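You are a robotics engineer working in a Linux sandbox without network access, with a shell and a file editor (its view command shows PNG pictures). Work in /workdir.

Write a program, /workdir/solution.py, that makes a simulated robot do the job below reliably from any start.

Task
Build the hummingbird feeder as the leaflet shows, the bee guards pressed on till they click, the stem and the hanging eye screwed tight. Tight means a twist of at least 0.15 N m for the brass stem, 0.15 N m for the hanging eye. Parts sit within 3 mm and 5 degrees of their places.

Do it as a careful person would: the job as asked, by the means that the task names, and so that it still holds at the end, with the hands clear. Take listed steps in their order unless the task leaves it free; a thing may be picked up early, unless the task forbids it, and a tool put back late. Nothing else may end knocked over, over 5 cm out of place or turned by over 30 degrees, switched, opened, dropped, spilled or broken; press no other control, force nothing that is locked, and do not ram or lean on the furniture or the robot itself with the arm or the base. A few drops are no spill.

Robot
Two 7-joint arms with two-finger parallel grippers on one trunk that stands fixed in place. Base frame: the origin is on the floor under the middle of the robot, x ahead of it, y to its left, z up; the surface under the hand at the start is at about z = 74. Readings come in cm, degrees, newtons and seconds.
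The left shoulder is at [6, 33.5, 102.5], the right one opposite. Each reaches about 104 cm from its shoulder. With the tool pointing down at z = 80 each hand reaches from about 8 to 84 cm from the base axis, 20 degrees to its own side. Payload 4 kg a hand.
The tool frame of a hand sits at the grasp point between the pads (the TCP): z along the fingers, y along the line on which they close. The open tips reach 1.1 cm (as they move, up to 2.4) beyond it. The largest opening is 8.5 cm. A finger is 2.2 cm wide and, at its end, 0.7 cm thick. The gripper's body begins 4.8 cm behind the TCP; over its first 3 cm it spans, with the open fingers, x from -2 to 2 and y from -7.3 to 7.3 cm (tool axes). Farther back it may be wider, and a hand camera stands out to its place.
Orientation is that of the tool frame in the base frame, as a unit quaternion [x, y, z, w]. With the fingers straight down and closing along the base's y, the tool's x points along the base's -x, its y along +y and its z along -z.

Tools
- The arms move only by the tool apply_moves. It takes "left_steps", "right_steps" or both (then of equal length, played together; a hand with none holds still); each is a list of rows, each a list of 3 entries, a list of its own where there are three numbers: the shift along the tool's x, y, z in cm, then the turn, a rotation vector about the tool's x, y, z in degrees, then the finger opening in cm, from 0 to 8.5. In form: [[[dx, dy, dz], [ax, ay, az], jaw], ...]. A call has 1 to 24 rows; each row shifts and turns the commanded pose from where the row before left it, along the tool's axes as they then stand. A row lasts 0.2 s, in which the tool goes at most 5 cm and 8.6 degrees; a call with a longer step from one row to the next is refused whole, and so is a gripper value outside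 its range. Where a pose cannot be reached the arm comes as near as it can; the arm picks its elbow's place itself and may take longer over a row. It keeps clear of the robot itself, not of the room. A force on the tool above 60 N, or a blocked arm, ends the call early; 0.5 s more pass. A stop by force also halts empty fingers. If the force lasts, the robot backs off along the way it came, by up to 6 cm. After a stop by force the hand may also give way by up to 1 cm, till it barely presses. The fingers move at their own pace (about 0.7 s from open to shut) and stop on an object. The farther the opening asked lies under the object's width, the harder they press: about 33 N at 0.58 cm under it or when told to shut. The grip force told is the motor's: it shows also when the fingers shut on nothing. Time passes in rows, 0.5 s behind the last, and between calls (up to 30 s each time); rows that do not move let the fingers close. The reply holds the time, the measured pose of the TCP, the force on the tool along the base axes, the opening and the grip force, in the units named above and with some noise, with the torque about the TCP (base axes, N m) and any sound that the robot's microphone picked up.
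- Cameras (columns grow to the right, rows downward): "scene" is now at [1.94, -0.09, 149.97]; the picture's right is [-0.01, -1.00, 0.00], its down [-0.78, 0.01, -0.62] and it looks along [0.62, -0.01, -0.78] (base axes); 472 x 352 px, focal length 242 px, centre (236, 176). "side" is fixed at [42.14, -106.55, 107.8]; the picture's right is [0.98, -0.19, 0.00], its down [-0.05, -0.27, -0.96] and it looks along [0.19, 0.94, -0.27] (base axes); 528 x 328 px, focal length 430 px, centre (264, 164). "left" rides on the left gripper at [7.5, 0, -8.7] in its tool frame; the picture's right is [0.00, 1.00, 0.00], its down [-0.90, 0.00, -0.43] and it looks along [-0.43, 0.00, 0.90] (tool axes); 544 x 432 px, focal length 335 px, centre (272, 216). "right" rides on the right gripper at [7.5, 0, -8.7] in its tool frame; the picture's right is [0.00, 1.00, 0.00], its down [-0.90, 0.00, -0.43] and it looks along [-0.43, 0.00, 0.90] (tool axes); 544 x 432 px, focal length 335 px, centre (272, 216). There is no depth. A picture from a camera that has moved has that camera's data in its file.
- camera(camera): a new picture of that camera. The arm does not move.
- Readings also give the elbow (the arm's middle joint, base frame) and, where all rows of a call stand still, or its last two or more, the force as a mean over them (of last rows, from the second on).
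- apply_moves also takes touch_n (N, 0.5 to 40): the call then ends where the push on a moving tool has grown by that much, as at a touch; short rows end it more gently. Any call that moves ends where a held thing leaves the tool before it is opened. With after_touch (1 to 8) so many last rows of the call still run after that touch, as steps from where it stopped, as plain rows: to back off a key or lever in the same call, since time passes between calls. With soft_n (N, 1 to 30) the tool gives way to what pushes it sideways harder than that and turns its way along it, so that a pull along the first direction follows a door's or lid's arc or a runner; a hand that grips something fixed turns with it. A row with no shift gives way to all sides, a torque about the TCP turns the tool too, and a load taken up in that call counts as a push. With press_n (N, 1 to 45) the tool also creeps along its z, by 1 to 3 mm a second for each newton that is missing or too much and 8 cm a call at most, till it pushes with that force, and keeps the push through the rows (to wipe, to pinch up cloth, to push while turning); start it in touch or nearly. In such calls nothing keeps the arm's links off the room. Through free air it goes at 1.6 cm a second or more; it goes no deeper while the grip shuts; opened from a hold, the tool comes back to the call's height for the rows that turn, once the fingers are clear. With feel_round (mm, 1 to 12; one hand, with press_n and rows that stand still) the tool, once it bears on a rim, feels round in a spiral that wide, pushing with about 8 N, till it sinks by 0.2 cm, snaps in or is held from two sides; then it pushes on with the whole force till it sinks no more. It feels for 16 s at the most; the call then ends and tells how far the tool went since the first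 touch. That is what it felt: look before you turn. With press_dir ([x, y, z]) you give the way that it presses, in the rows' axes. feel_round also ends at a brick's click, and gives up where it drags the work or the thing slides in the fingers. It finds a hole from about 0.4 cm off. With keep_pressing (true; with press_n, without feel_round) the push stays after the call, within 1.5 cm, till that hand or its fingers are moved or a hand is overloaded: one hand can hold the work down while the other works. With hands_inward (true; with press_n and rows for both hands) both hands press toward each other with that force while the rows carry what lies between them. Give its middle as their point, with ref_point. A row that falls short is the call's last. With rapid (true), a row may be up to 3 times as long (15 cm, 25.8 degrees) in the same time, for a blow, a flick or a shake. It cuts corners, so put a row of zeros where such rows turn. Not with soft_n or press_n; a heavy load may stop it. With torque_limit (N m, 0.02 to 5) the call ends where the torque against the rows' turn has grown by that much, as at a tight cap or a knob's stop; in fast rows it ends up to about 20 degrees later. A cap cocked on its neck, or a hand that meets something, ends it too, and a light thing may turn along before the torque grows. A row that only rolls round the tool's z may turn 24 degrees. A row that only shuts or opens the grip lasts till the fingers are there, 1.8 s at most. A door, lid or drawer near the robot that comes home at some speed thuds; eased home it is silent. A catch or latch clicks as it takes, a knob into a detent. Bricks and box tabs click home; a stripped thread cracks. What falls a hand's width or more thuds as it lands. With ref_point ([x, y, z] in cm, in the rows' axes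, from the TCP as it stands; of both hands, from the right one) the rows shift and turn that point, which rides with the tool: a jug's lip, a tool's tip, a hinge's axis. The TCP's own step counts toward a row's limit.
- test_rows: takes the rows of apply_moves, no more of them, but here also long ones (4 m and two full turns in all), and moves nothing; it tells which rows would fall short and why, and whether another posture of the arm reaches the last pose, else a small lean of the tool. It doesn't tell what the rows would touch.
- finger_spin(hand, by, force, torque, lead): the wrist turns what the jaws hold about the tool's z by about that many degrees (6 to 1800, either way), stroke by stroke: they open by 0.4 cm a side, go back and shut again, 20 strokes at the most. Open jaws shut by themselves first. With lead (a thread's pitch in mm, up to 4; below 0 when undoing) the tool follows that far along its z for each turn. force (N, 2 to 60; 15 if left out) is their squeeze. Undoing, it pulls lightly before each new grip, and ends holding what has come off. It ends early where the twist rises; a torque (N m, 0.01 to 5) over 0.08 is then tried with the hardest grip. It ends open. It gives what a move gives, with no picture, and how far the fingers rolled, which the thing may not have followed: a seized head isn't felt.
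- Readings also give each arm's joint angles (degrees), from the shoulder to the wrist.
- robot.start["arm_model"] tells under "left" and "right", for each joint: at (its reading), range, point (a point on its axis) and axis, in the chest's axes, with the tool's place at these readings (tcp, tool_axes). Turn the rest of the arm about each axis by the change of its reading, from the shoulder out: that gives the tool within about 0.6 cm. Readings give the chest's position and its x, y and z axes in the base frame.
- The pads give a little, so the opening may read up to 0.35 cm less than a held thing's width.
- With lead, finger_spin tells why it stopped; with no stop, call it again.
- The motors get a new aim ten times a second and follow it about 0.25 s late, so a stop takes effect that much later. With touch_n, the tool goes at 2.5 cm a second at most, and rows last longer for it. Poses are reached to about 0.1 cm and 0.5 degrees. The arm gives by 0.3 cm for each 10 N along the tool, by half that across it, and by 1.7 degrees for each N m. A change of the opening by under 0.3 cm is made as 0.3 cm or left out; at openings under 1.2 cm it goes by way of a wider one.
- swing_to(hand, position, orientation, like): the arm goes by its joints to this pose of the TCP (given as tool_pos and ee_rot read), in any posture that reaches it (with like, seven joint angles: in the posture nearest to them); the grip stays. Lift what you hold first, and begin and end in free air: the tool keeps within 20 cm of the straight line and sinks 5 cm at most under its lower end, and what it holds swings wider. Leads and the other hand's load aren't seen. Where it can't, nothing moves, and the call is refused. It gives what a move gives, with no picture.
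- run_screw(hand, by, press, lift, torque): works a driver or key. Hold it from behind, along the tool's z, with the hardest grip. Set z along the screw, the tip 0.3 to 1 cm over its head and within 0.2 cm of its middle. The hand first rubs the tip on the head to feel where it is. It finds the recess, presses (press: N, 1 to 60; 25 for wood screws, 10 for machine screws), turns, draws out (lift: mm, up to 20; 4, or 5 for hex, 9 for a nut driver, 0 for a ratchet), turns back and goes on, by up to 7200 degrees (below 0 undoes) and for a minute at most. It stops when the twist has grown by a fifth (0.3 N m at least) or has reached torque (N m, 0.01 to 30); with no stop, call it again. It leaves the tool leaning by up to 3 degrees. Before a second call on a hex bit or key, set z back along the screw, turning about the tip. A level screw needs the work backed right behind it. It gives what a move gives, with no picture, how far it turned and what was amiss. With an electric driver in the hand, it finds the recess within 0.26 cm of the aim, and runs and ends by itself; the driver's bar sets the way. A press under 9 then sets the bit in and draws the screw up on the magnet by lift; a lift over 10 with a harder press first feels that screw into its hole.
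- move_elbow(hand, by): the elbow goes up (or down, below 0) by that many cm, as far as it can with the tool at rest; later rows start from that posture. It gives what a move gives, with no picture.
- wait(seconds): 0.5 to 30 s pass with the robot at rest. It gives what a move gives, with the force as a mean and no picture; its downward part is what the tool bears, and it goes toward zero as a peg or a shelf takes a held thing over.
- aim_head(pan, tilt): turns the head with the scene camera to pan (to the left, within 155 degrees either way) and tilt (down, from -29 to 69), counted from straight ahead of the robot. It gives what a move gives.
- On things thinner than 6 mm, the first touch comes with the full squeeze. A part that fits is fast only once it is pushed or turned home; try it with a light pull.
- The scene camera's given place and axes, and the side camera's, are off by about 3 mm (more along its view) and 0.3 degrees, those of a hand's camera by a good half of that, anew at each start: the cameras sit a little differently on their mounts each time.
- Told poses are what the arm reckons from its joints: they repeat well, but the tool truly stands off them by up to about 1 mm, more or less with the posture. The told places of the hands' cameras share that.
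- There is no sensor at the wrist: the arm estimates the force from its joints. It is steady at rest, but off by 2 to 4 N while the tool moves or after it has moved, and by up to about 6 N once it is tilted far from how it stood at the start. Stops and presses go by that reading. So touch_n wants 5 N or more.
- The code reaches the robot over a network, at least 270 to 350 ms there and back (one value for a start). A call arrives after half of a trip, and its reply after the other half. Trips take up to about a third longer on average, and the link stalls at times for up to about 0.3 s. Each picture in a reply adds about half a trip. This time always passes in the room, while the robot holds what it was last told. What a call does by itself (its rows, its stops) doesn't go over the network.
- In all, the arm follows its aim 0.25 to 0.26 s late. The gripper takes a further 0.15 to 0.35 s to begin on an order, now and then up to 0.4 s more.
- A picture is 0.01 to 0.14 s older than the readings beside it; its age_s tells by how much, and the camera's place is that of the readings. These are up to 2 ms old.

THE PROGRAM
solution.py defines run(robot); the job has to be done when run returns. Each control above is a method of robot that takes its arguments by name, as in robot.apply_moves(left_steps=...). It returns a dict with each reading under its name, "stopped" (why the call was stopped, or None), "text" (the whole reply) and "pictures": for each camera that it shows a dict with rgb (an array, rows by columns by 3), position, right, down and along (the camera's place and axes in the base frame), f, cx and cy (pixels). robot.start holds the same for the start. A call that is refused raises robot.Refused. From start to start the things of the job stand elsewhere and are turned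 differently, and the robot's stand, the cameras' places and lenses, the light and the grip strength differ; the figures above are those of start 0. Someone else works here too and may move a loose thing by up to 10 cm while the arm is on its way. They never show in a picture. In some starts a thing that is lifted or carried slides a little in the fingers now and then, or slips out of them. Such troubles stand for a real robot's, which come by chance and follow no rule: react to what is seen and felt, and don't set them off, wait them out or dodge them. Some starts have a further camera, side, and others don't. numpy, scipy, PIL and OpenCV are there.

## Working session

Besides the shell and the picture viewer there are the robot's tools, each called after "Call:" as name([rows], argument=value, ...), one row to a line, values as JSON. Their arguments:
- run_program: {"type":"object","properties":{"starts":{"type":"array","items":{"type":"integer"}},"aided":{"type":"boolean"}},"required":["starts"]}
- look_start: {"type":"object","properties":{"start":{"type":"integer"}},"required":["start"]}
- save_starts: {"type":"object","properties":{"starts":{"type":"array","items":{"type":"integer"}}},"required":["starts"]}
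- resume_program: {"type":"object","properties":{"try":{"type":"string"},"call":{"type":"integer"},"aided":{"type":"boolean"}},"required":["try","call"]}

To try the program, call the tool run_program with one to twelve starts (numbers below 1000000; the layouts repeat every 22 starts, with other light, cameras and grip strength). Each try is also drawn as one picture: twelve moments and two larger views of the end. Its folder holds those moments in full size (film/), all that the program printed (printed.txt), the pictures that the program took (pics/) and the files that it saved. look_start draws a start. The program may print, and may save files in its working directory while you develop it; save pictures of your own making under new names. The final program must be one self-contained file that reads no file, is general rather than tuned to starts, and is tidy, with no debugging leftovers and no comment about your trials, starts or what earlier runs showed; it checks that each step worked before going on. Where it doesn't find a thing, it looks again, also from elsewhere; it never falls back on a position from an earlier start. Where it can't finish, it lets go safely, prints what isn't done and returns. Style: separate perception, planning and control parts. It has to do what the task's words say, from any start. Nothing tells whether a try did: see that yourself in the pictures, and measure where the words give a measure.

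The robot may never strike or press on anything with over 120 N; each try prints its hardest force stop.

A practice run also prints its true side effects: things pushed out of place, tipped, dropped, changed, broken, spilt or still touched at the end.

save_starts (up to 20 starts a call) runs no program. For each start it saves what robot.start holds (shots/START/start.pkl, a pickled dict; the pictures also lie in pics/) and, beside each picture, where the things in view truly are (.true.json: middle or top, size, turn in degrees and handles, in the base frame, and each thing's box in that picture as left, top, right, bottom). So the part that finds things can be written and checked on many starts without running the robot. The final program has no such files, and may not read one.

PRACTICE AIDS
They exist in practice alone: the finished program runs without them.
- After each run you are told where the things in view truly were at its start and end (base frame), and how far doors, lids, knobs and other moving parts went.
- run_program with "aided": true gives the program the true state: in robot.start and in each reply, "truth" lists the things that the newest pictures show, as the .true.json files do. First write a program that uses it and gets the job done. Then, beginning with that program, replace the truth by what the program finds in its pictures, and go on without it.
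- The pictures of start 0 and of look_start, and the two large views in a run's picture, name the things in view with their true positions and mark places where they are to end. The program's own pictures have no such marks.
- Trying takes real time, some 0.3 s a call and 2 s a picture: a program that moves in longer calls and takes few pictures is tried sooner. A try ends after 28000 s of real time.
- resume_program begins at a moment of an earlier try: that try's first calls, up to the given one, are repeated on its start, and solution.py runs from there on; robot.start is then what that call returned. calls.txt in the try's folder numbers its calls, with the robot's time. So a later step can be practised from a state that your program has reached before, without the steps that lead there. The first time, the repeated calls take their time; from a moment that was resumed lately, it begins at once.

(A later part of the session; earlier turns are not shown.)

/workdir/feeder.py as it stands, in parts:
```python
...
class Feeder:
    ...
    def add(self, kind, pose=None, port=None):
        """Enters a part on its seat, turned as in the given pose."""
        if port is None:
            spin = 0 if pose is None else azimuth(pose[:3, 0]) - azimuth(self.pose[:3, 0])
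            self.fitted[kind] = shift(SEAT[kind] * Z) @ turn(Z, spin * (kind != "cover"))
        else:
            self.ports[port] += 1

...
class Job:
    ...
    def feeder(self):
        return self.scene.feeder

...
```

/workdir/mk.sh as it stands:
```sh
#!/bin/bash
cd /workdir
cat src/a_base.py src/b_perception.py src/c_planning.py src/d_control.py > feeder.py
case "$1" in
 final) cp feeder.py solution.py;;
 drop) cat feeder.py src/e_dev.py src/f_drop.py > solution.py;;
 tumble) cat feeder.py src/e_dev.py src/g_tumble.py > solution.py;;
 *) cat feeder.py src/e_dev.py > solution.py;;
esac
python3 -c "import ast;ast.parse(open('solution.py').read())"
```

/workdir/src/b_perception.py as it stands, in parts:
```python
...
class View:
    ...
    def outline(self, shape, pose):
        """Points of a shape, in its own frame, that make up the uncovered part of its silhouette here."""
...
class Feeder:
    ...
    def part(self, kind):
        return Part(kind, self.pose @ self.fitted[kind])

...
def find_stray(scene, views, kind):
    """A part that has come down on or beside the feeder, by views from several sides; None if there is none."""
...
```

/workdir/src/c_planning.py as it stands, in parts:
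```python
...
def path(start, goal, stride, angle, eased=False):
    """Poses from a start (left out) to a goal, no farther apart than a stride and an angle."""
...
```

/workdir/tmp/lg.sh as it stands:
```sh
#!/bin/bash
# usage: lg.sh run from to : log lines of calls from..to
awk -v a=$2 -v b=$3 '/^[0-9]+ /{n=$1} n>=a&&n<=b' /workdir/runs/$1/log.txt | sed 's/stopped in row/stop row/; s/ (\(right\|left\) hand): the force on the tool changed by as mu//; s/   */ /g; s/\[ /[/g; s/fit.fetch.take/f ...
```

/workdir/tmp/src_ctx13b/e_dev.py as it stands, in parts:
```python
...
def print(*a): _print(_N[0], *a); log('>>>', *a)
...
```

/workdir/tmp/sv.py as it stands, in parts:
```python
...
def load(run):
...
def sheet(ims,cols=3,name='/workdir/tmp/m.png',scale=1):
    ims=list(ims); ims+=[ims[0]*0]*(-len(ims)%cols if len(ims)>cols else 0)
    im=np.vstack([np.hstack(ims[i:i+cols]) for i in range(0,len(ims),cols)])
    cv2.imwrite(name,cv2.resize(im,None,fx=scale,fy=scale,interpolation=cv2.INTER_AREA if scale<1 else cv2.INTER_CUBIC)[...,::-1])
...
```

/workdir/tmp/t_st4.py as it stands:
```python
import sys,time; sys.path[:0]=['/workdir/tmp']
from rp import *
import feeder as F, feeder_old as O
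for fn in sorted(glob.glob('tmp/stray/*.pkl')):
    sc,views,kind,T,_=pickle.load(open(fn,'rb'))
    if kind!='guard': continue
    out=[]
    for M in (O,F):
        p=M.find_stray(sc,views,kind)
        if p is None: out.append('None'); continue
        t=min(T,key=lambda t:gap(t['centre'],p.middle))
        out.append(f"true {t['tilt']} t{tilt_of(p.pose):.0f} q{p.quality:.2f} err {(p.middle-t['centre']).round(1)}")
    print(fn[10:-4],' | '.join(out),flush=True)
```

```bash
cd /workdir; cat tmp/mkstray.py; grep -l "find_stray.*guard" runs/*/log.txt | tr '\n' ' '; grep -h "find_stray.*guard" runs/*/log.txt | cut -c1-170
```

```text
import sys,time; sys.path[:0]=['/workdir/tmp']
from t_stray import *
import os; os.makedirs('tmp/stray',exist_ok=True)
for run in sys.argv[1:]:
    try: S=load(run)
    except Exception: continue
    last=None
    for four,kind in episodes(run,S):
        if kind not in ('flower',): continue
        f=feeder_of(S[four[0]])
        T={tuple(t['centre']):t for i in four for t in S[i]['truth'] if KIND.get(t['name'])==kind}
        T=[t for t in T.values() if gap(t['centre'],f.place)<19 and not(t['tilt']%180<3 and abs(gap(t['centre'],f.place)-5.1)<0.4 and kind in ON_PORT and t['centre'][2]>78)]
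        key=(kind,[np.round(t['centre']).tolist() for t in T[:1]])
        if key==last or not T: continue
        last=key
        job,views=setup(run,S,four)
        for v in views: v.raw=None
        pickle.dump((job.scene,views,kind,T,{h:(a.joints,a.pose) for h,a in job.arms.items()}),open(f'tmp/stray/{run}_{four[0]}.pkl','wb'))
runs/027_start13/log.txt runs/027_start17/log.txt runs/029_start41/log.txt runs/029_start43/log.txt runs/029_start47/log.txt runs/029_start50/log.txt runs/034_start58/log.txt runs/034_start61/log.txt runs/034_start63/log.txt runs/034_start64/log.txt runs/034_start65/log.txt runs/040_start121/log.txt runs/041_start121/log.txt runs/042_start121/log.txt       find_stray (0.8) guard [58.94 -2.81 74.84] t87 q0.89 true [59.0, -2.9, 74.8] yaw 178.0 tilt 90 err [-0.06  0.09] bottom 74.00
      find_stray (0.8) guard [41.25  0.55 78.58] t3 q0.88 true [41.2, 0.5, 78.6] yaw -11.0 tilt 0 err [0.05 0.05] bottom 77.75
      find_stray (0.7) guard [54.54  5.65 75.34] t1 q0.93 true [54.6, 5.7, 74.8] yaw 96.0 tilt 180 err [-0.06 -0.05] bottom 74.55
      find_stray (0.9) guard [53.33  4.6  85.63] t50 q0.74 true [58.8, 5.8, 81.4] yaw -4.0 tilt 9 err [-5.47 -1.2 ] bottom 84.50
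      find_stray (0.6) guard [45.83 16.64 74.81] t2 q0.86 true [45.8, 16.8, 74.8] yaw -81.0 tilt 0 err [ 0.03 -0.16] bottom 74.00
      find_stray (0.7) guard [38.51 -3.27 78.59] t4 q0.85 true [38.4, -3.4, 78.6] yaw -111.0 tilt 0 err [0.11 0.13] bottom 77.75
      find_stray (0.7) guard [33.55 -3.86 75.46] t3 q0.85 true [33.6, -4.0, 74.8] yaw 150.0 tilt 180 err [-0.05  0.14] bottom 74.64
      find_stray (0.7) guard [29.11 -9.92 74.89] t84 q0.88 true [28.9, -10.0, 74.8] yaw 67.0 tilt 90 err [0.21 0.08] bottom 74.00
      find_stray (0.7) guard [46.86 11.23 78.57] t2 q0.88 true [46.8, 11.4, 78.6] yaw -149.0 tilt 0 err [ 0.06 -0.17] bottom 77.75
      find_stray (0.7) guard [44.07  6.16 78.59] t4 q0.84 true [44.1, 6.2, 78.6] yaw -130.0 tilt 0 err [-0.03 -0.04] bottom 77.75
      find_stray (0.7) guard [46.2   1.24 78.76] t72 q0.68 true [46.4, 1.3, 78.7] yaw -96.0 tilt 134 err [-0.2  -0.06] bottom 77.75
      find_stray (0.8) guard [50.03  2.21 78.87] t47 q0.76 true [50.2, 2.3, 78.7] yaw -96.0 tilt 134 err [-0.17 -0.09] bottom 77.75
      find_stray (0.7) guard [48.04 -1.1  78.85] t34 q0.72 true [48.2, -1.1, 78.7] yaw -95.0 tilt 134 err [-0.16 -0.  ] bottom 77.75
      find_stray (0.8) guard [46.56  0.72 78.58] t94 q0.75 true [46.6, 0.7, 78.6] yaw -167.0 tilt 90 err [-0.04  0.02] bottom 77.75
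      find_stray (0.7) guard [ 44.75 -12.7   78.57] t175 q0.87 true [44.8, -12.8, 78.6] yaw 172.0 tilt 0 err [-0.05  0.1 ] bottom 77.75
      find_stray (0.7) guard [41.18  0.58 78.57] t175 q0.88 true [41.2, 0.6, 78.6] yaw -36.0 tilt 0 err [-0.02 -0.02] bottom 77.75
      find_stray (0.7) guard [47.02  1.33 78.58] t173 q0.82 true [47.1, 1.3, 78.6] yaw -63.0 tilt 0 err [-0.08  0.03] bottom 77.75
      find_stray (0.6) guard [51.02 -5.37 78.63] t85 q0.83  bottom 77.75
      find_stray (0.6) guard [51.94 -1.67 78.61] t99 q0.86  bottom 77.75
      find_stray (0.5) guard [48.24 -1.48 78.62] t99 q0.89  bottom 77.75
      find_stray (0.5) guard [52.02 -0.26 78.64] t103 q0.68  bottom 77.75
      find_stray (0.6) guard [48.6  -1.25 78.65] t83 q0.77  bottom 77.75
      find_stray (0.6) guard [52.21 -0.06 78.67] t112 q0.66  bottom 77.75
      find_stray (0.6) guard [49.2  -1.75 78.64] t104 q0.73  bottom 77.75
      find_stray (0.7) guard [53.24 -0.59 78.6 ] t98 q0.68  bottom 77.75
      find_stray (0.6) guard [49.29 -0.36 78.66] t82 q0.80  bottom 77.75
      find_stray (0.6) guard [51.24 -3.56 78.6 ] t97 q0.84  bottom 77.75
      find_stray (0.7) guard [48.22 -1.52 78.73] t75 q0.75  bottom 77.75
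      find_stray (0.6) guard [51.03 -5.38 78.63] t100 q0.84 true [50.9, -5.3, 78.6] yaw 94.0 tilt 90 err [ 0.13 -0.08] bottom 77.75
      find_stray (0.6) guard [50.33 -6.15 78.66] t110 q0.79 true [50.3, -6.2, 78.7] yaw 153.0 tilt 134 err [0.03 0.05] bottom 77.75
      find_stray (0.6) guard [49.11 -6.08 79.2 ] t5 q0.78 true [48.9, -6.1, 78.6] yaw 160.0 tilt 180 err [0.21 0.02] bottom 78.35
      find_stray (0.6) guard [49.36 -5.96 78.57] t176 q0.78 true [49.2, -6.0, 78.6] yaw 161.0 tilt 180 err [0.16 0.04] bottom 77.75
      find_stray (0.7) guard [49.16 -6.79 78.61] t86 q0.68 true [49.1, -6.6, 78.7] yaw 159.0 tilt 134 err [ 0.06 -0.19] bottom 77.75
      find_stray (0.6) guard [49.14 -7.36 78.56] t90 q0.81 true [49.1, -7.4, 78.6] yaw 177.0 tilt 90 err [0.04 0.04] bottom 77.75
      find_stray (0.7) guard [49.01 -7.98 78.59] t94 q0.70 true [48.9, -8.1, 78.6] yaw 178.0 tilt 90 err [0.11 0.12] bottom 77.75
      find_stray (0.6) guard [48.65 -9.3  78.58] t93 q0.81 true [48.6, -9.4, 78.6] yaw 178.0 tilt 90 err [0.05 0.1 ] bottom 77.75
      find_stray (0.7) guard [ 48.19 -10.22  78.59] t94 q0.71 true [48.1, -10.3, 78.6] yaw 178.0 tilt 90 err [0.09 0.08] bottom 77.75
      find_stray (0.6) guard [ 47.86 -11.29  78.61] t86 q0.80 true [47.8, -11.4, 78.6] yaw 179.0 tilt 90 err [0.06 0.11] bottom 77.75
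      find_stray (0.6) guard [ 48.1  -12.25  78.64] t83 q0.80 true [48.0, -12.4, 78.6] yaw 180.0 tilt 90 err [0.1  0.15] bottom 77.75
      find_stray (0.6) guard [ 48.33 -13.15  78.63] t84 q0.81 true [48.2, -13.3, 78.6] yaw -180.0 tilt 90 err [0.13 0.15] bottom 77.75
      find_stray (0.7) guard [51.02 -5.38 78.62] t100 q0.83 true [50.9, -5.3, 78.6] yaw 94.0 tilt 90 err [ 0.12 -0.08] bottom 77.75
      find_stray (0.6) guard [50.37 -5.76 78.65] t107 q0.76 true [50.3, -5.8, 78.7] yaw 125.0 tilt 134 err [0.07 0.04] bottom 77.75
      find_stray (0.7) guard [49.6  -5.85 78.57] t175 q0.79 true [49.5, -5.9, 78.6] yaw 124.0 tilt 180 err [0.1  0.05] bottom 77.75
      find_stray (0.7) guard [49.17 -6.39 78.67] t113 q0.81 true [49.1, -6.5, 78.7] yaw 126.0 tilt 134 err [0.07 0.11] bottom 77.75
      find_stray (0.7) guard [49.31 -7.3  78.6 ] t97 q0.86 true [49.3, -7.4, 78.6] yaw 161.0 tilt 90 err [0.01 0.1 ] bottom 77.75
```

```bash
cd /workdir; sed -i "s/if kind not in ('flower',): continue/if kind not in ('guard',): continue/" tmp/mkstray.py; timeout 500 python3 tmp/mkstray.py 027_start13 027_start17 029_start41 029_start43 029_start47 029_start50 034_start58 034_start61 034_start63 034_start64 034_start65 041_start121 042_start121 2>&1 | tail -3; python3 tmp/t_st4.py
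```

```text
    top = ndimage.binary_fill_holes(labels == np.bincount(labels[labels > 0]).argmax())
                                              ~~~~~~~~~~~~~~~~~~~~~~~~~~~~~~~~~~~~~~^^
ValueError: attempt to get argmax of an empty sequence
027_start13_133 true 90 t85 q0.88 err [-0.1  0.1  0.1] | true 90 t85 q0.88 err [-0.1  0.1  0.1]
027_start13_158 true 0 t178 q0.88 err [ 0.   0.1 -0. ] | true 0 t178 q0.88 err [ 0.   0.1 -0. ]
027_start17_131 true 180 t1 q0.93 err [-0.1 -0.1  0.5] | true 180 t1 q0.93 err [-0.1 -0.1  0.5]
027_start17_141 true 171 t22 q0.53 err [-4.1 -3.8  6.8] | true 171 t22 q0.53 err [-4.1 -3.8  6.8]
029_start41_90 true 0 t2 q0.85 err [ 0.  -0.2  0. ] | true 0 t2 q0.85 err [ 0.  -0.2  0. ]
029_start43_120 true 0 t4 q0.85 err [ 0.1  0.1 -0. ] | true 0 t4 q0.85 err [ 0.1  0.1 -0. ]
029_start43_133 true 180 t2 q0.85 err [-0.1  0.1  0.7] | true 180 t2 q0.85 err [-0.1  0.1  0.7]
029_start47_171 true 90 t84 q0.88 err [0.2 0.1 0.1] | true 90 t79 q0.86 err [-0.   0.2  0.1]
029_start50_86 true 0 t2 q0.88 err [ 0.1 -0.2 -0. ] | true 0 t2 q0.88 err [ 0.1 -0.2 -0. ]
034_start58_139 true 0 t4 q0.84 err [-8.9 12.1  3.8] | true 0 t4 q0.84 err [-8.9 12.1  3.8]
034_start61_100 true 134 t51 q0.76 err [-0.2 -0.1  0.2] | true 134 t132 q0.77 err [-0.  -0.1 -0.1]
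034_start61_107 true 134 t34 q0.73 err [-0.2  0.   0.2] | true 134 t131 q0.77 err [-0.  -0.1 -0. ]
034_start61_93 true 134 t123 q0.71 err [ 0.  -0.2 -0. ] | true 134 t133 q0.76 err [ 0.  -0.2 -0.1]
034_start63_89 true 90 t94 q0.76 err [-0.  0. -0.] | true 90 t94 q0.76 err [-0.  0. -0.]
034_start64_100 true 0 t175 q0.88 err [-0.1  0.1 -0. ] | true 0 t170 q0.87 err [-0.1  0.1 -0. ]
034_start64_122 true 0 t175 q0.88 err [-0. -0. -0.] | true 0 t175 q0.88 err [-0. -0. -0.]
034_start65_104 true 0 t5 q0.81 err [-0.  0.  0.] | true 0 t5 q0.81 err [-0.  0.  0.]
```

```bash
cd /workdir; cat > tmp/t_x.py <<'EOF'
import sys; sys.path[:0]=['/workdir/tmp']
from rp import *
sc,views,kind,T,_=pickle.load(open('tmp/stray/027_start17_141.pkl','rb'))
p=find_stray(sc,views,kind); print(p.middle,T,sc.feeder.place,sc.feeder.ports,[(q.kind,q.middle) for q in sc.loose])
ims=[]
for v in views:
    im=v.rgb.clip(0,255).astype(np.uint8).copy(); outline(im,v,p,(0,255,255)); outline(im,v,sc.feeder.part('stem'),(255,0,255)); ims.append(im)
sheet(ims,2)
EOF
python3 tmp/t_x.py
```

```text
[53.13  4.97 81.55] [{'name': 'bee guard', 'centre': [58.8, 5.8, 81.4], 'size': [1.6, 1.6, 1.6], 'yaw': -4.0, 'tilt': 9, 'foot_top_z': [80.4, 82.3]}, {'name': 'bee guard', 'centre': [57.2, 8.8, 74.8], 'size': [1.6, 1.6, 1.6], 'yaw': 105.0, 'tilt': 171, 'foot_top_z': [73.9, 75.8]}] [54.99  8.07 74.  ] [1, 2, 1, 1, 1] [('moat', array([81.49, 33.52, 75.4 ])), ('eye', array([59.67, 51.49, 74.78])), ('guard', array([ 72.68, -43.82,  74.78])), ('guard', array([ 60.38, -26.52,  74.79]))]
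```

View /workdir/tmp/m.png

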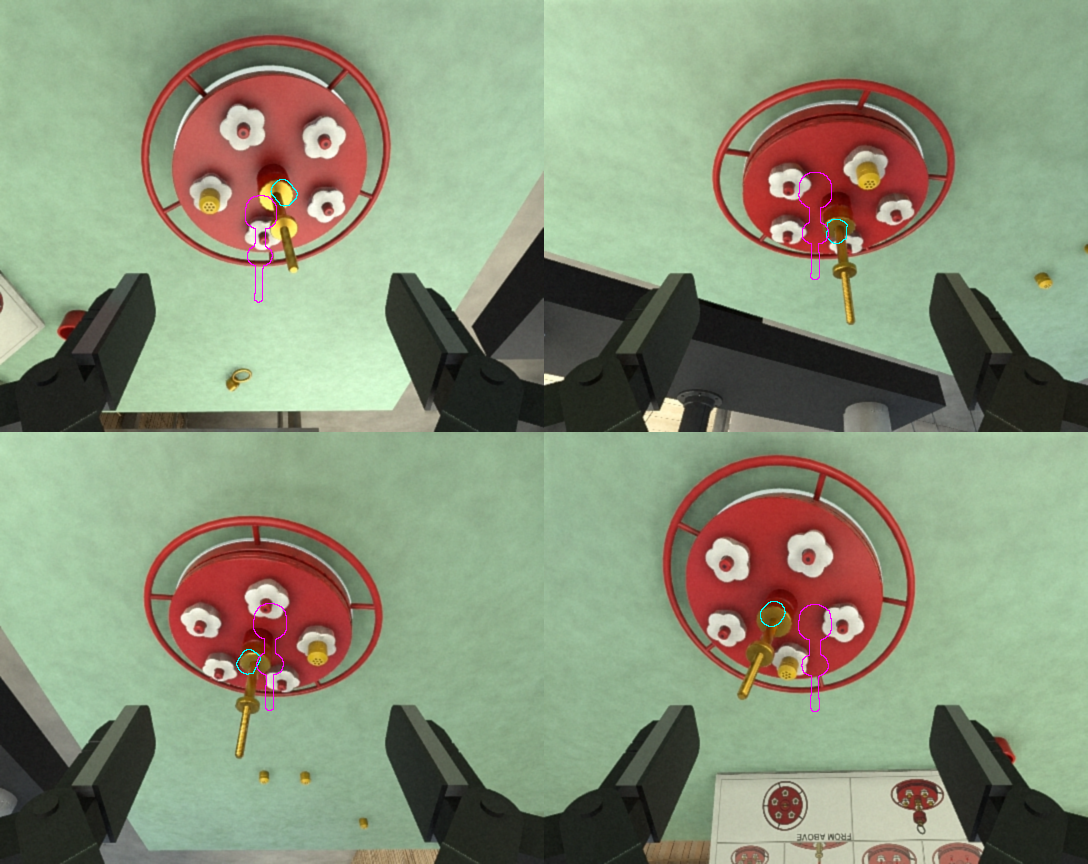

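```bash
cd /workdir; python3 tmp/mkresume.py 046_start148 330; sed -i "s/^_TUMBLE = .*/_TUMBLE = ['guard'] * 8/" src/g_tumble.py
```

```text
046_start148 330 [('moat', array([36.52, 49.32, 75.4 ])), ('eye', array([48.76, 38.87, 74.78])), ('guard', array([ 49.61, -24.91,  74.89]))] ['dish', 'ring', 'cover', 'stem'] [2, 2, 2, 1, 2]
```

Call:
resume_program(try="046_start148", call=330, aided=true)

```text
start 148: the program ran to its end; ended at 1211 s after 136 calls; force stops 0; side effects: none; picture: runs/048_start148/film.png
truly, at the start (base frame, cm): nectar dish middle [62.9, 11.0, 77.2], turned 177.0 degrees; perch ring middle [66.8, 50.9, 74.8], turned 9.0 degrees; feeder cover middle [68.6, -8.6, 75.4], turned -101.0 degrees; flower middle [46.7, 13.5, 74.6], turned -78.0 degrees; flower middle [42.6, -10.0, 74.6], turned 116.0 degrees; flower middle [59.1, -32.3, 74.6], turned -73.0 degrees; flower middle [66.0, -30.8, 74.6], turned 110.0 degrees; flower middle [75.6, -27.0, 74.6], turned 0.0 degrees; ant moat middle [36.7, 49.2, 75.4], turned 166.0 degrees; bee guard middle [75.3, -36.9, 74.8], turned 131.0 degrees; bee guard middle [64.8, -35.4, 74.8], turned 131.0 degrees; bee guard middle [67.6, -20.5, 74.8], turned -72.0 degrees; bee guard middle [88.4, -17.6, 74.8], turned 60.0 degrees; bee guard middle [54.5, -32.1, 74.8], turned -53.0 degrees; brass stem middle [47.2, 27.1, 75.0], turned -101.0 degrees; hanging eye middle [48.9, 38.7, 74.8], turned 25.0 degrees
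truly, at the end (base frame, cm): nectar dish middle [48.8, -1.8, 77.2], turned -109.0 degrees; perch ring middle [48.8, -1.8, 76.3], turned 20.0 degrees; feeder cover middle [48.8, -1.8, 78.3], turned 25.0 degrees; flower middle [51.0, -6.4, 78.4], turned 138.0 degrees; flower middle [44.4, 0.6, 78.4], turned -63.0 degrees; flower middle [49.8, 3.2, 78.4], turned -158.0 degrees; flower middle [45.1, -5.3, 78.4], turned 27.0 degrees; flower middle [53.9, -1.2, 78.4], turned -86.0 degrees; ant moat middle [48.8, -1.8, 86.4], turned -51.0 degrees; bee guard middle [53.9, -1.2, 79.8], turned -16.0 degrees; bee guard middle [45.1, -5.3, 79.8], turned 19.0 degrees; bee guard middle [44.4, 0.7, 79.8], turned 144.0 degrees; bee guard middle [51.0, -6.4, 79.8], turned -121.0 degrees; bee guard middle [49.8, 3.2, 79.8], turned -135.0 degrees; brass stem middle [48.8, -1.8, 84.1], turned -73.0 degrees; hanging eye middle [48.8, -1.8, 90.4], turned -53.0 degrees
128 The hanging eye took a twist of 0.45 N m.
131 built
136 calls, 1210 s robot, 628 s real
```

```bash
cd /workdir; bash tmp/lg.sh 048_start148 0 50 160 | grep -E 'sight |plan_grasp|plan_put|measure'; ./mk.sh tumble
```

```text
 plan_grasp (0.1) guard right raise 5.3 [50.5 -25.51 76.66] y144 l45
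 sight (0.1) guard [49.59 -24.79 74.89] t134 q0.95 true [49.7, -24.7, 74.9] yaw 30.0 tilt 134 err [-0.11 -0.09]
 plan_grasp (0.1) guard right raise 3.5 [50.42 -25.22 76.66] y153 l45
 measure_held (0.0) shift [-0.92 0.37 0. ] guard [48.67 -24.41 74.89] t134 q1.00 true [49.7, -24.8, 75.1] yaw 28.0 tilt 135 err [-1.03 0.39]
 plan_put_down (0.2) [51.21 -25.04 77.34] y153 l1
 plan_grasp (0.1) guard right bring 13.7 [51.06 -24.96 76.59] y153 l0
 sight (0.1) guard [51.23 -25.53 74.81] t90 q0.81 true [51.4, -25.5, 74.8] yaw 63.0 tilt 90 err [-0.17 -0.03]
 plan_grasp (0.1) guard right raise 3.5 [52.13 -25.98 76.66] y154 l45
 measure_held (0.0) shift [-0.49 0.17 0. ] guard [50.73 -25.38 74.81] t90 q1.00 true [51.4, -25.6, 74.9] yaw 64.0 tilt 90 err [-0.67 0.22]
 plan_put_down (0.1) [51.97 -23.44 76.61] y60 l45
 plan_grasp (0.2) guard right fit 1.9 [51.03 -24.98 76.84] y30 l0
 sight (0.1) guard [51.03 -24.94 74.78] t0 q1.12 true [51.1, -24.9, 74.8] yaw 45.0 err [-0.07 -0.04]
 plan_grasp (0.1) guard right fit 0.4 [51.03 -24.94 76.84] y30 l0
 measure_held (0.0) shift [0.05 0.1 0. ] guard [51.1 -24.87 74.78] t0 q1.00 true [51.1, -25.0, 74.8] yaw 45.0 err [-0. 0.13]
 measure_held (0.0) shift [-0. 0. 0.] guard [42.45 0.14 82.06] t0 q1.00 true [42.6, 0.1, 82.1] yaw 137.0 err [-0.15 0.04]
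 measure_held (0.0) shift [-0. 0.02 0. ] guard [43.2 -1.08 79.91] t0 q1.00 true [43.4, -1.2, 79.9] yaw 139.0 err [-0.2 0.12]
 plan_grasp (0.2) moat left fit 2.6 [36.52 49.32 77.14] y90 l0
 sight (0.4) moat [36.64 49.2 75.4 ] t0 q0.92 true [36.7, 49.2, 75.4] yaw 166.0 err [-0.06 0. ]
 plan_grasp (0.1) moat left fit 1.8 [36.64 49.2 77.14] y90 l0
```

Call:
run_program(starts=[3,9], aided=true)

```text
start 3: the program ran to its end; ended at 852 s after 386 calls; force stops 0; side effects: none; picture: runs/049_start3/film.png
truly, at the start (base frame, cm): nectar dish middle [63.0, 7.0, 77.2], turned -93.0 degrees; perch ring middle [63.2, 33.2, 74.8], turned -84.0 degrees; feeder cover middle [82.0, -36.3, 75.4], turned -154.0 degrees; flower middle [42.0, 10.5, 74.6], turned -67.0 degrees; flower middle [75.1, 5.1, 74.6], turned 69.0 degrees; flower middle [60.0, -28.3, 74.6], turned -123.0 degrees; flower middle [65.2, -39.6, 74.6], turned 74.0 degrees; flower middle [59.1, -14.6, 74.6], turned -8.0 degrees; ant moat middle [84.1, 35.6, 75.4], turned 82.0 degrees; bee guard middle [76.1, -12.3, 74.8], turned -16.0 degrees; bee guard middle [67.8, -23.7, 74.8], turned 16.0 degrees; bee guard middle [57.6, -9.3, 74.8], turned -161.0 degrees; bee guard middle [72.4, -18.7, 74.8], turned 109.0 degrees; bee guard middle [44.8, -19.8, 74.8], turned -161.0 degrees; brass stem middle [45.0, 38.8, 75.0], turned 121.0 degrees; hanging eye middle [40.5, 22.6, 74.8], turned -17.0 degrees
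truly, at the end (base frame, cm): nectar dish middle [63.0, 7.0, 77.2], turned -93.0 degrees; perch ring middle [63.2, 33.2, 74.8], turned -84.0 degrees; feeder cover middle [82.0, -36.3, 75.4], turned -154.0 degrees; flower middle [42.0, 10.5, 74.6], turned -67.0 degrees; flower middle [75.1, 5.1, 74.6], turned 69.0 degrees; flower middle [60.0, -28.3, 74.6], turned -123.0 degrees; flower middle [65.2, -39.6, 74.6], turned 74.0 degrees; flower middle [59.1, -14.6, 74.6], turned -8.0 degrees; ant moat middle [84.1, 35.6, 75.4], turned 82.0 degrees; bee guard middle [76.1, -12.3, 74.8], turned -16.0 degrees; bee guard middle [45.3, -9.3, 74.8], turned 46.0 degrees; bee guard middle [57.6, -9.3, 74.8], turned -161.0 degrees; bee guard middle [72.4, -18.7, 74.8], turned 109.0 degrees; bee guard middle [49.1, -23.0, 74.8], turned 8.0 degrees; brass stem middle [45.0, 38.8, 75.0], turned 121.0 degrees; hanging eye middle [40.5, 22.6, 74.8], turned -17.0 degrees
43 tumbled guard [([60.5, -21.7, 74.8], 90), ([72.4, -18.7, 74.8], 0)]
49     bring true [60.5, -21.6, 74.8] yaw 72.0 tilt 89 err [-0.09  0.02]
59     raise true [53.0, -21.1, 74.9] yaw 46.0 tilt 88 err [-0.34  0.22]
76    stood guard true [53.0, -21.0, 74.8] yaw -170.0 tilt 0 err [-0.01 -0.01]
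91 tumbled guard [([47.2, -18.6, 74.8], 90), ([44.8, -19.8, 74.8], 0)]
101 Trouble: no way to take the bee guard.
112     raise true [53.0, -21.0, 74.9] yaw 6.0 tilt 90 err [-0.1   0.37]
129    stood guard true [53.0, -21.0, 74.8] yaw -173.0 tilt 0 err [ 0.04 -0.  ]
143 tumbled guard [([56.3, -15.4, 74.8], 90), ([44.8, -19.8, 74.8], 0)]
153 Trouble: no way to take the bee guard.
164     raise true [53.0, -20.7, 74.8] yaw -21.0 tilt 90 err [-0.05  0.01]
181    stood guard true [53.0, -21.0, 74.8] yaw 154.0 tilt 0 err [ 0.04 -0.01]
196 tumbled guard [([50.3, -19.3, 74.8], 90), ([44.8, -19.8, 74.8], 0)]
202     bring true [50.3, -19.3, 74.9] yaw 143.0 tilt 90 err [-0.07  0.  ]
212     raise true [53.0, -21.0, 75.0] yaw -176.0 tilt 90 err [-0.13  0.45
229    stood guard true [53.1, -20.9, 74.8] yaw 29.0 tilt 0 err [-0.05 -0.08]
244 tumbled guard [([53.0, -20.0, 74.8], 90), ([44.8, -19.8, 74.8], 0)]
251     raise true [52.9, -20.0, 74.8] yaw 12.0 tilt 90 err [-0.1   0.24]
268    stood guard true [53.1, -20.9, 74.8] yaw -176.0 tilt 0 err [-0.   -0.04]
283 tumbled guard [([56.3, -18.0, 74.8], 90), ([44.8, -19.8, 74.8], 0)]
289     bring true [56.3, -17.9, 74.8] yaw 124.0 tilt 90 err [-0.13 -0.06]
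300     raise true [53.0, -21.1, 74.9] yaw -175.0 tilt 90 err [-0.1   0.27
317    stood guard true [53.1, -21.0, 74.8] yaw -47.0 tilt 0 err [-0.07 -0.03]
331 tumbled guard [([44.8, -19.8, 74.8], 0)]
343    stood guard true [49.1, -21.1, 74.8] yaw 179.0 tilt 0 err [-0.    0.04]
358 tumbled guard [([48.8, -22.4, 74.8], 90)]
365     raise true [48.7, -22.3, 74.8] yaw 172.0 tilt 90 err [-0.07  0.06]
382    stood guard true [49.1, -23.0, 74.8] yaw 8.0 tilt 0 err [-0.03 -0.  ]
386 calls, 852 s robot, 804 s real

start 9: the program ran to its end; ended at 761 s after 338 calls; force stops 0; side effects: none; picture: runs/049_start9/film.png
truly, at the start (base frame, cm): nectar dish middle [73.2, 8.1, 77.2], turned 102.0 degrees; perch ring middle [57.7, 33.7, 74.8], turned -28.0 degrees; feeder cover middle [76.1, -13.4, 75.4], turned -84.0 degrees; flower middle [48.3, -9.8, 74.6], turned 28.0 degrees; flower middle [57.9, 4.6, 74.6], turned -11.0 degrees; flower middle [64.5, -27.5, 74.6], turned -78.0 degrees; flower middle [51.8, -23.9, 74.6], turned -152.0 degrees; flower middle [53.9, -42.9, 74.6], turned 63.0 degrees; ant moat middle [84.2, 46.4, 75.4], turned -71.0 degrees; bee guard middle [54.1, -14.0, 74.8], turned 12.0 degrees; bee guard middle [67.8, -35.5, 74.8], turned 97.0 degrees; bee guard middle [79.0, -42.8, 74.8], turned -122.0 degrees; bee guard middle [70.0, -25.4, 74.8], turned 4.0 degrees; bee guard middle [46.3, -29.8, 74.8], turned -138.0 degrees; brass stem middle [51.0, 10.2, 75.0], turned 82.0 degrees; hanging eye middle [88.5, 34.0, 74.8], turned -41.0 degrees
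truly, at the end (base frame, cm): nectar dish middle [73.2, 8.1, 77.2], turned 102.0 degrees; perch ring middle [57.7, 33.7, 74.8], turned -28.0 degrees; feeder cover middle [76.1, -13.4, 75.4], turned -84.0 degrees; flower middle [48.3, -9.8, 74.6], turned 28.0 degrees; flower middle [57.9, 4.6, 74.6], turned -11.0 degrees; flower middle [64.5, -27.5, 74.6], turned -78.0 degrees; flower middle [51.8, -23.9, 74.6], turned -152.0 degrees; flower middle [53.9, -42.9, 74.6], turned 63.0 degrees; ant moat middle [84.2, 46.4, 75.4], turned -71.0 degrees; bee guard middle [61.0, -19.0, 74.8], turned 0.0 degrees; bee guard middle [74.5, -27.7, 74.8], turned -81.0 degrees; bee guard middle [79.0, -42.8, 74.8], turned -122.0 degrees; bee guard middle [60.7, -38.4, 74.8], turned -55.0 degrees; bee guard middle [46.3, -29.8, 74.8], turned -138.0 degrees; brass stem middle [51.0, 10.2, 75.0], turned 82.0 degrees; hanging eye middle [88.5, 34.0, 74.8], turned -41.0 degrees
43 tumbled guard [([61.1, -47.7, 74.8], 0)]
56    stood guard true [63.1, -45.2, 74.8] yaw 146.0 tilt 0 err [-0.09  0.07]
70 tumbled guard [([62.4, -51.1, 74.9], 134)]
76     bring true [62.4, -51.1, 75.0] yaw -37.0 tilt 134 err [-0.17 -0.04
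87     raise true [61.0, -48.9, 75.1] yaw 2.0 tilt 135 err [-0.82 -0.91]
97     raise true [63.7, -44.9, 74.9] yaw -38.0 tilt 90 err [-0.32 -0.1 ]
113    stood guard true [63.1, -37.0, 74.8] yaw -2.0 tilt 0 err [-0.01  0.  ]
128 tumbled guard [([69.8, -41.2, 74.8], 90)]
135     bring true [69.8, -41.2, 74.8] yaw 43.0 tilt 90 err [-0.    0.19]
146     raise true [65.1, -37.0, 74.8] yaw 22.0 tilt 90 err [-0.12  0.11]
162    stood guard true [65.2, -37.0, 74.8] yaw -43.0 tilt 0 err [-0.05  0.02]
176 tumbled guard [([65.2, -30.0, 74.8], 90)]
186 Trouble: no way to take the bee guard.
202    stood guard true [61.1, -37.0, 74.8] yaw 4.0 tilt 0 err [ 0. -0.]
217 tumbled guard [([60.7, -38.4, 74.8], 180)]
225     raise true [61.0, -19.1, 74.8] yaw 25.0 tilt 90 err [0.02 0.02]
242    stood guard true [61.1, -19.0, 74.8] yaw -96.0 tilt 0 err [-0.03  0.01]
257 tumbled guard [([54.1, -14.0, 74.8], 0)]
269    stood guard true [61.1, -17.2, 74.8] yaw 11.0 tilt 0 err [-0.04  0.04]
283 tumbled guard [([60.3, -17.9, 74.8], 90)]
291     raise true [60.3, -17.9, 74.8] yaw -7.0 tilt 90 err [-0.19 -0.02]
307    stood guard true [61.1, -17.0, 74.8] yaw 27.0 tilt 0 err [-0.04  0.01]
322 tumbled guard [([61.5, -19.5, 74.8], 0)]
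334    stood guard true [61.0, -19.0, 74.8] yaw 0.0 tilt 0 err [-0.03 -0.03]
338 calls, 760 s robot, 704 s real
```

```bash
cd /workdir; ./mk.sh final; cmp solution.py feeder.py && wc -l solution.py; awk 'length>120' solution.py; python3 -m pyflakes solution.py 2>&1 | head; python3 - <<'EOF'
import ast,re,collections
src=open('/workdir/solution.py').read(); T=ast.parse(src)
names=set()
for n in ast.walk(T):
    if isinstance(n,(ast.FunctionDef,ast.ClassDef)): names.add(n.name)
for n in T.body:
    if isinstance(n,ast.Assign):
        for t in ast.walk(n.targets[0]):
            if isinstance(t,ast.Name): names.add(t.id)
    if isinstance(n,(ast.Import,ast.ImportFrom)): names|={a.asname or a.name for a in n.names}
print([n for n in names if len(re.findall(r'\b'+n+r'\b',src))<2])
print(re.findall(r'open\(|pickle|truth|start \d|trial',src))
EOF
grep -n '#' solution.py | grep -v '# ===' | cut -c1-150; cp solution.py tmp/final_v050.py
```

```text
2385 solution.py
python3.13: No module named pyflakes
['run']
[]
21:# Models
90:# A shape is a list of convex pieces, each given by its corner points.  A part's frame has its
91:# origin in the middle of its foot and z along its axis.
161:# Heights of a part's foot above the table: where it meets what it goes on, and where it ends.
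197:# Perception
208:STEM_OVER_RED = [drum(1.3, 1.25, 1.4)] + SHAPES["stem"][1:]  # the nut's side mirrors the cover
1015:        if kind == "flower" and not stray.lying:  # its shaded foot makes a level flower seem to lean
1022:# Planning
1614:# Control
1633:MISHAPS = (Trouble, ValueError, IndexError, cv2.error)  # a poor picture can make a fit break down
1821:    # ---- getting about
1852:    # ---- looking
1917:    # ---- handling loose parts
1966:            # The cover rests on something, so it has to be laid flat before it is fitted.
2083:    # ---- fitting
2130:                if kind == "guard" and not self.link.clicked:  # on a port's rim it may pivot between the pads
2196:    # ---- screwing
2310:    # ---- the whole
```

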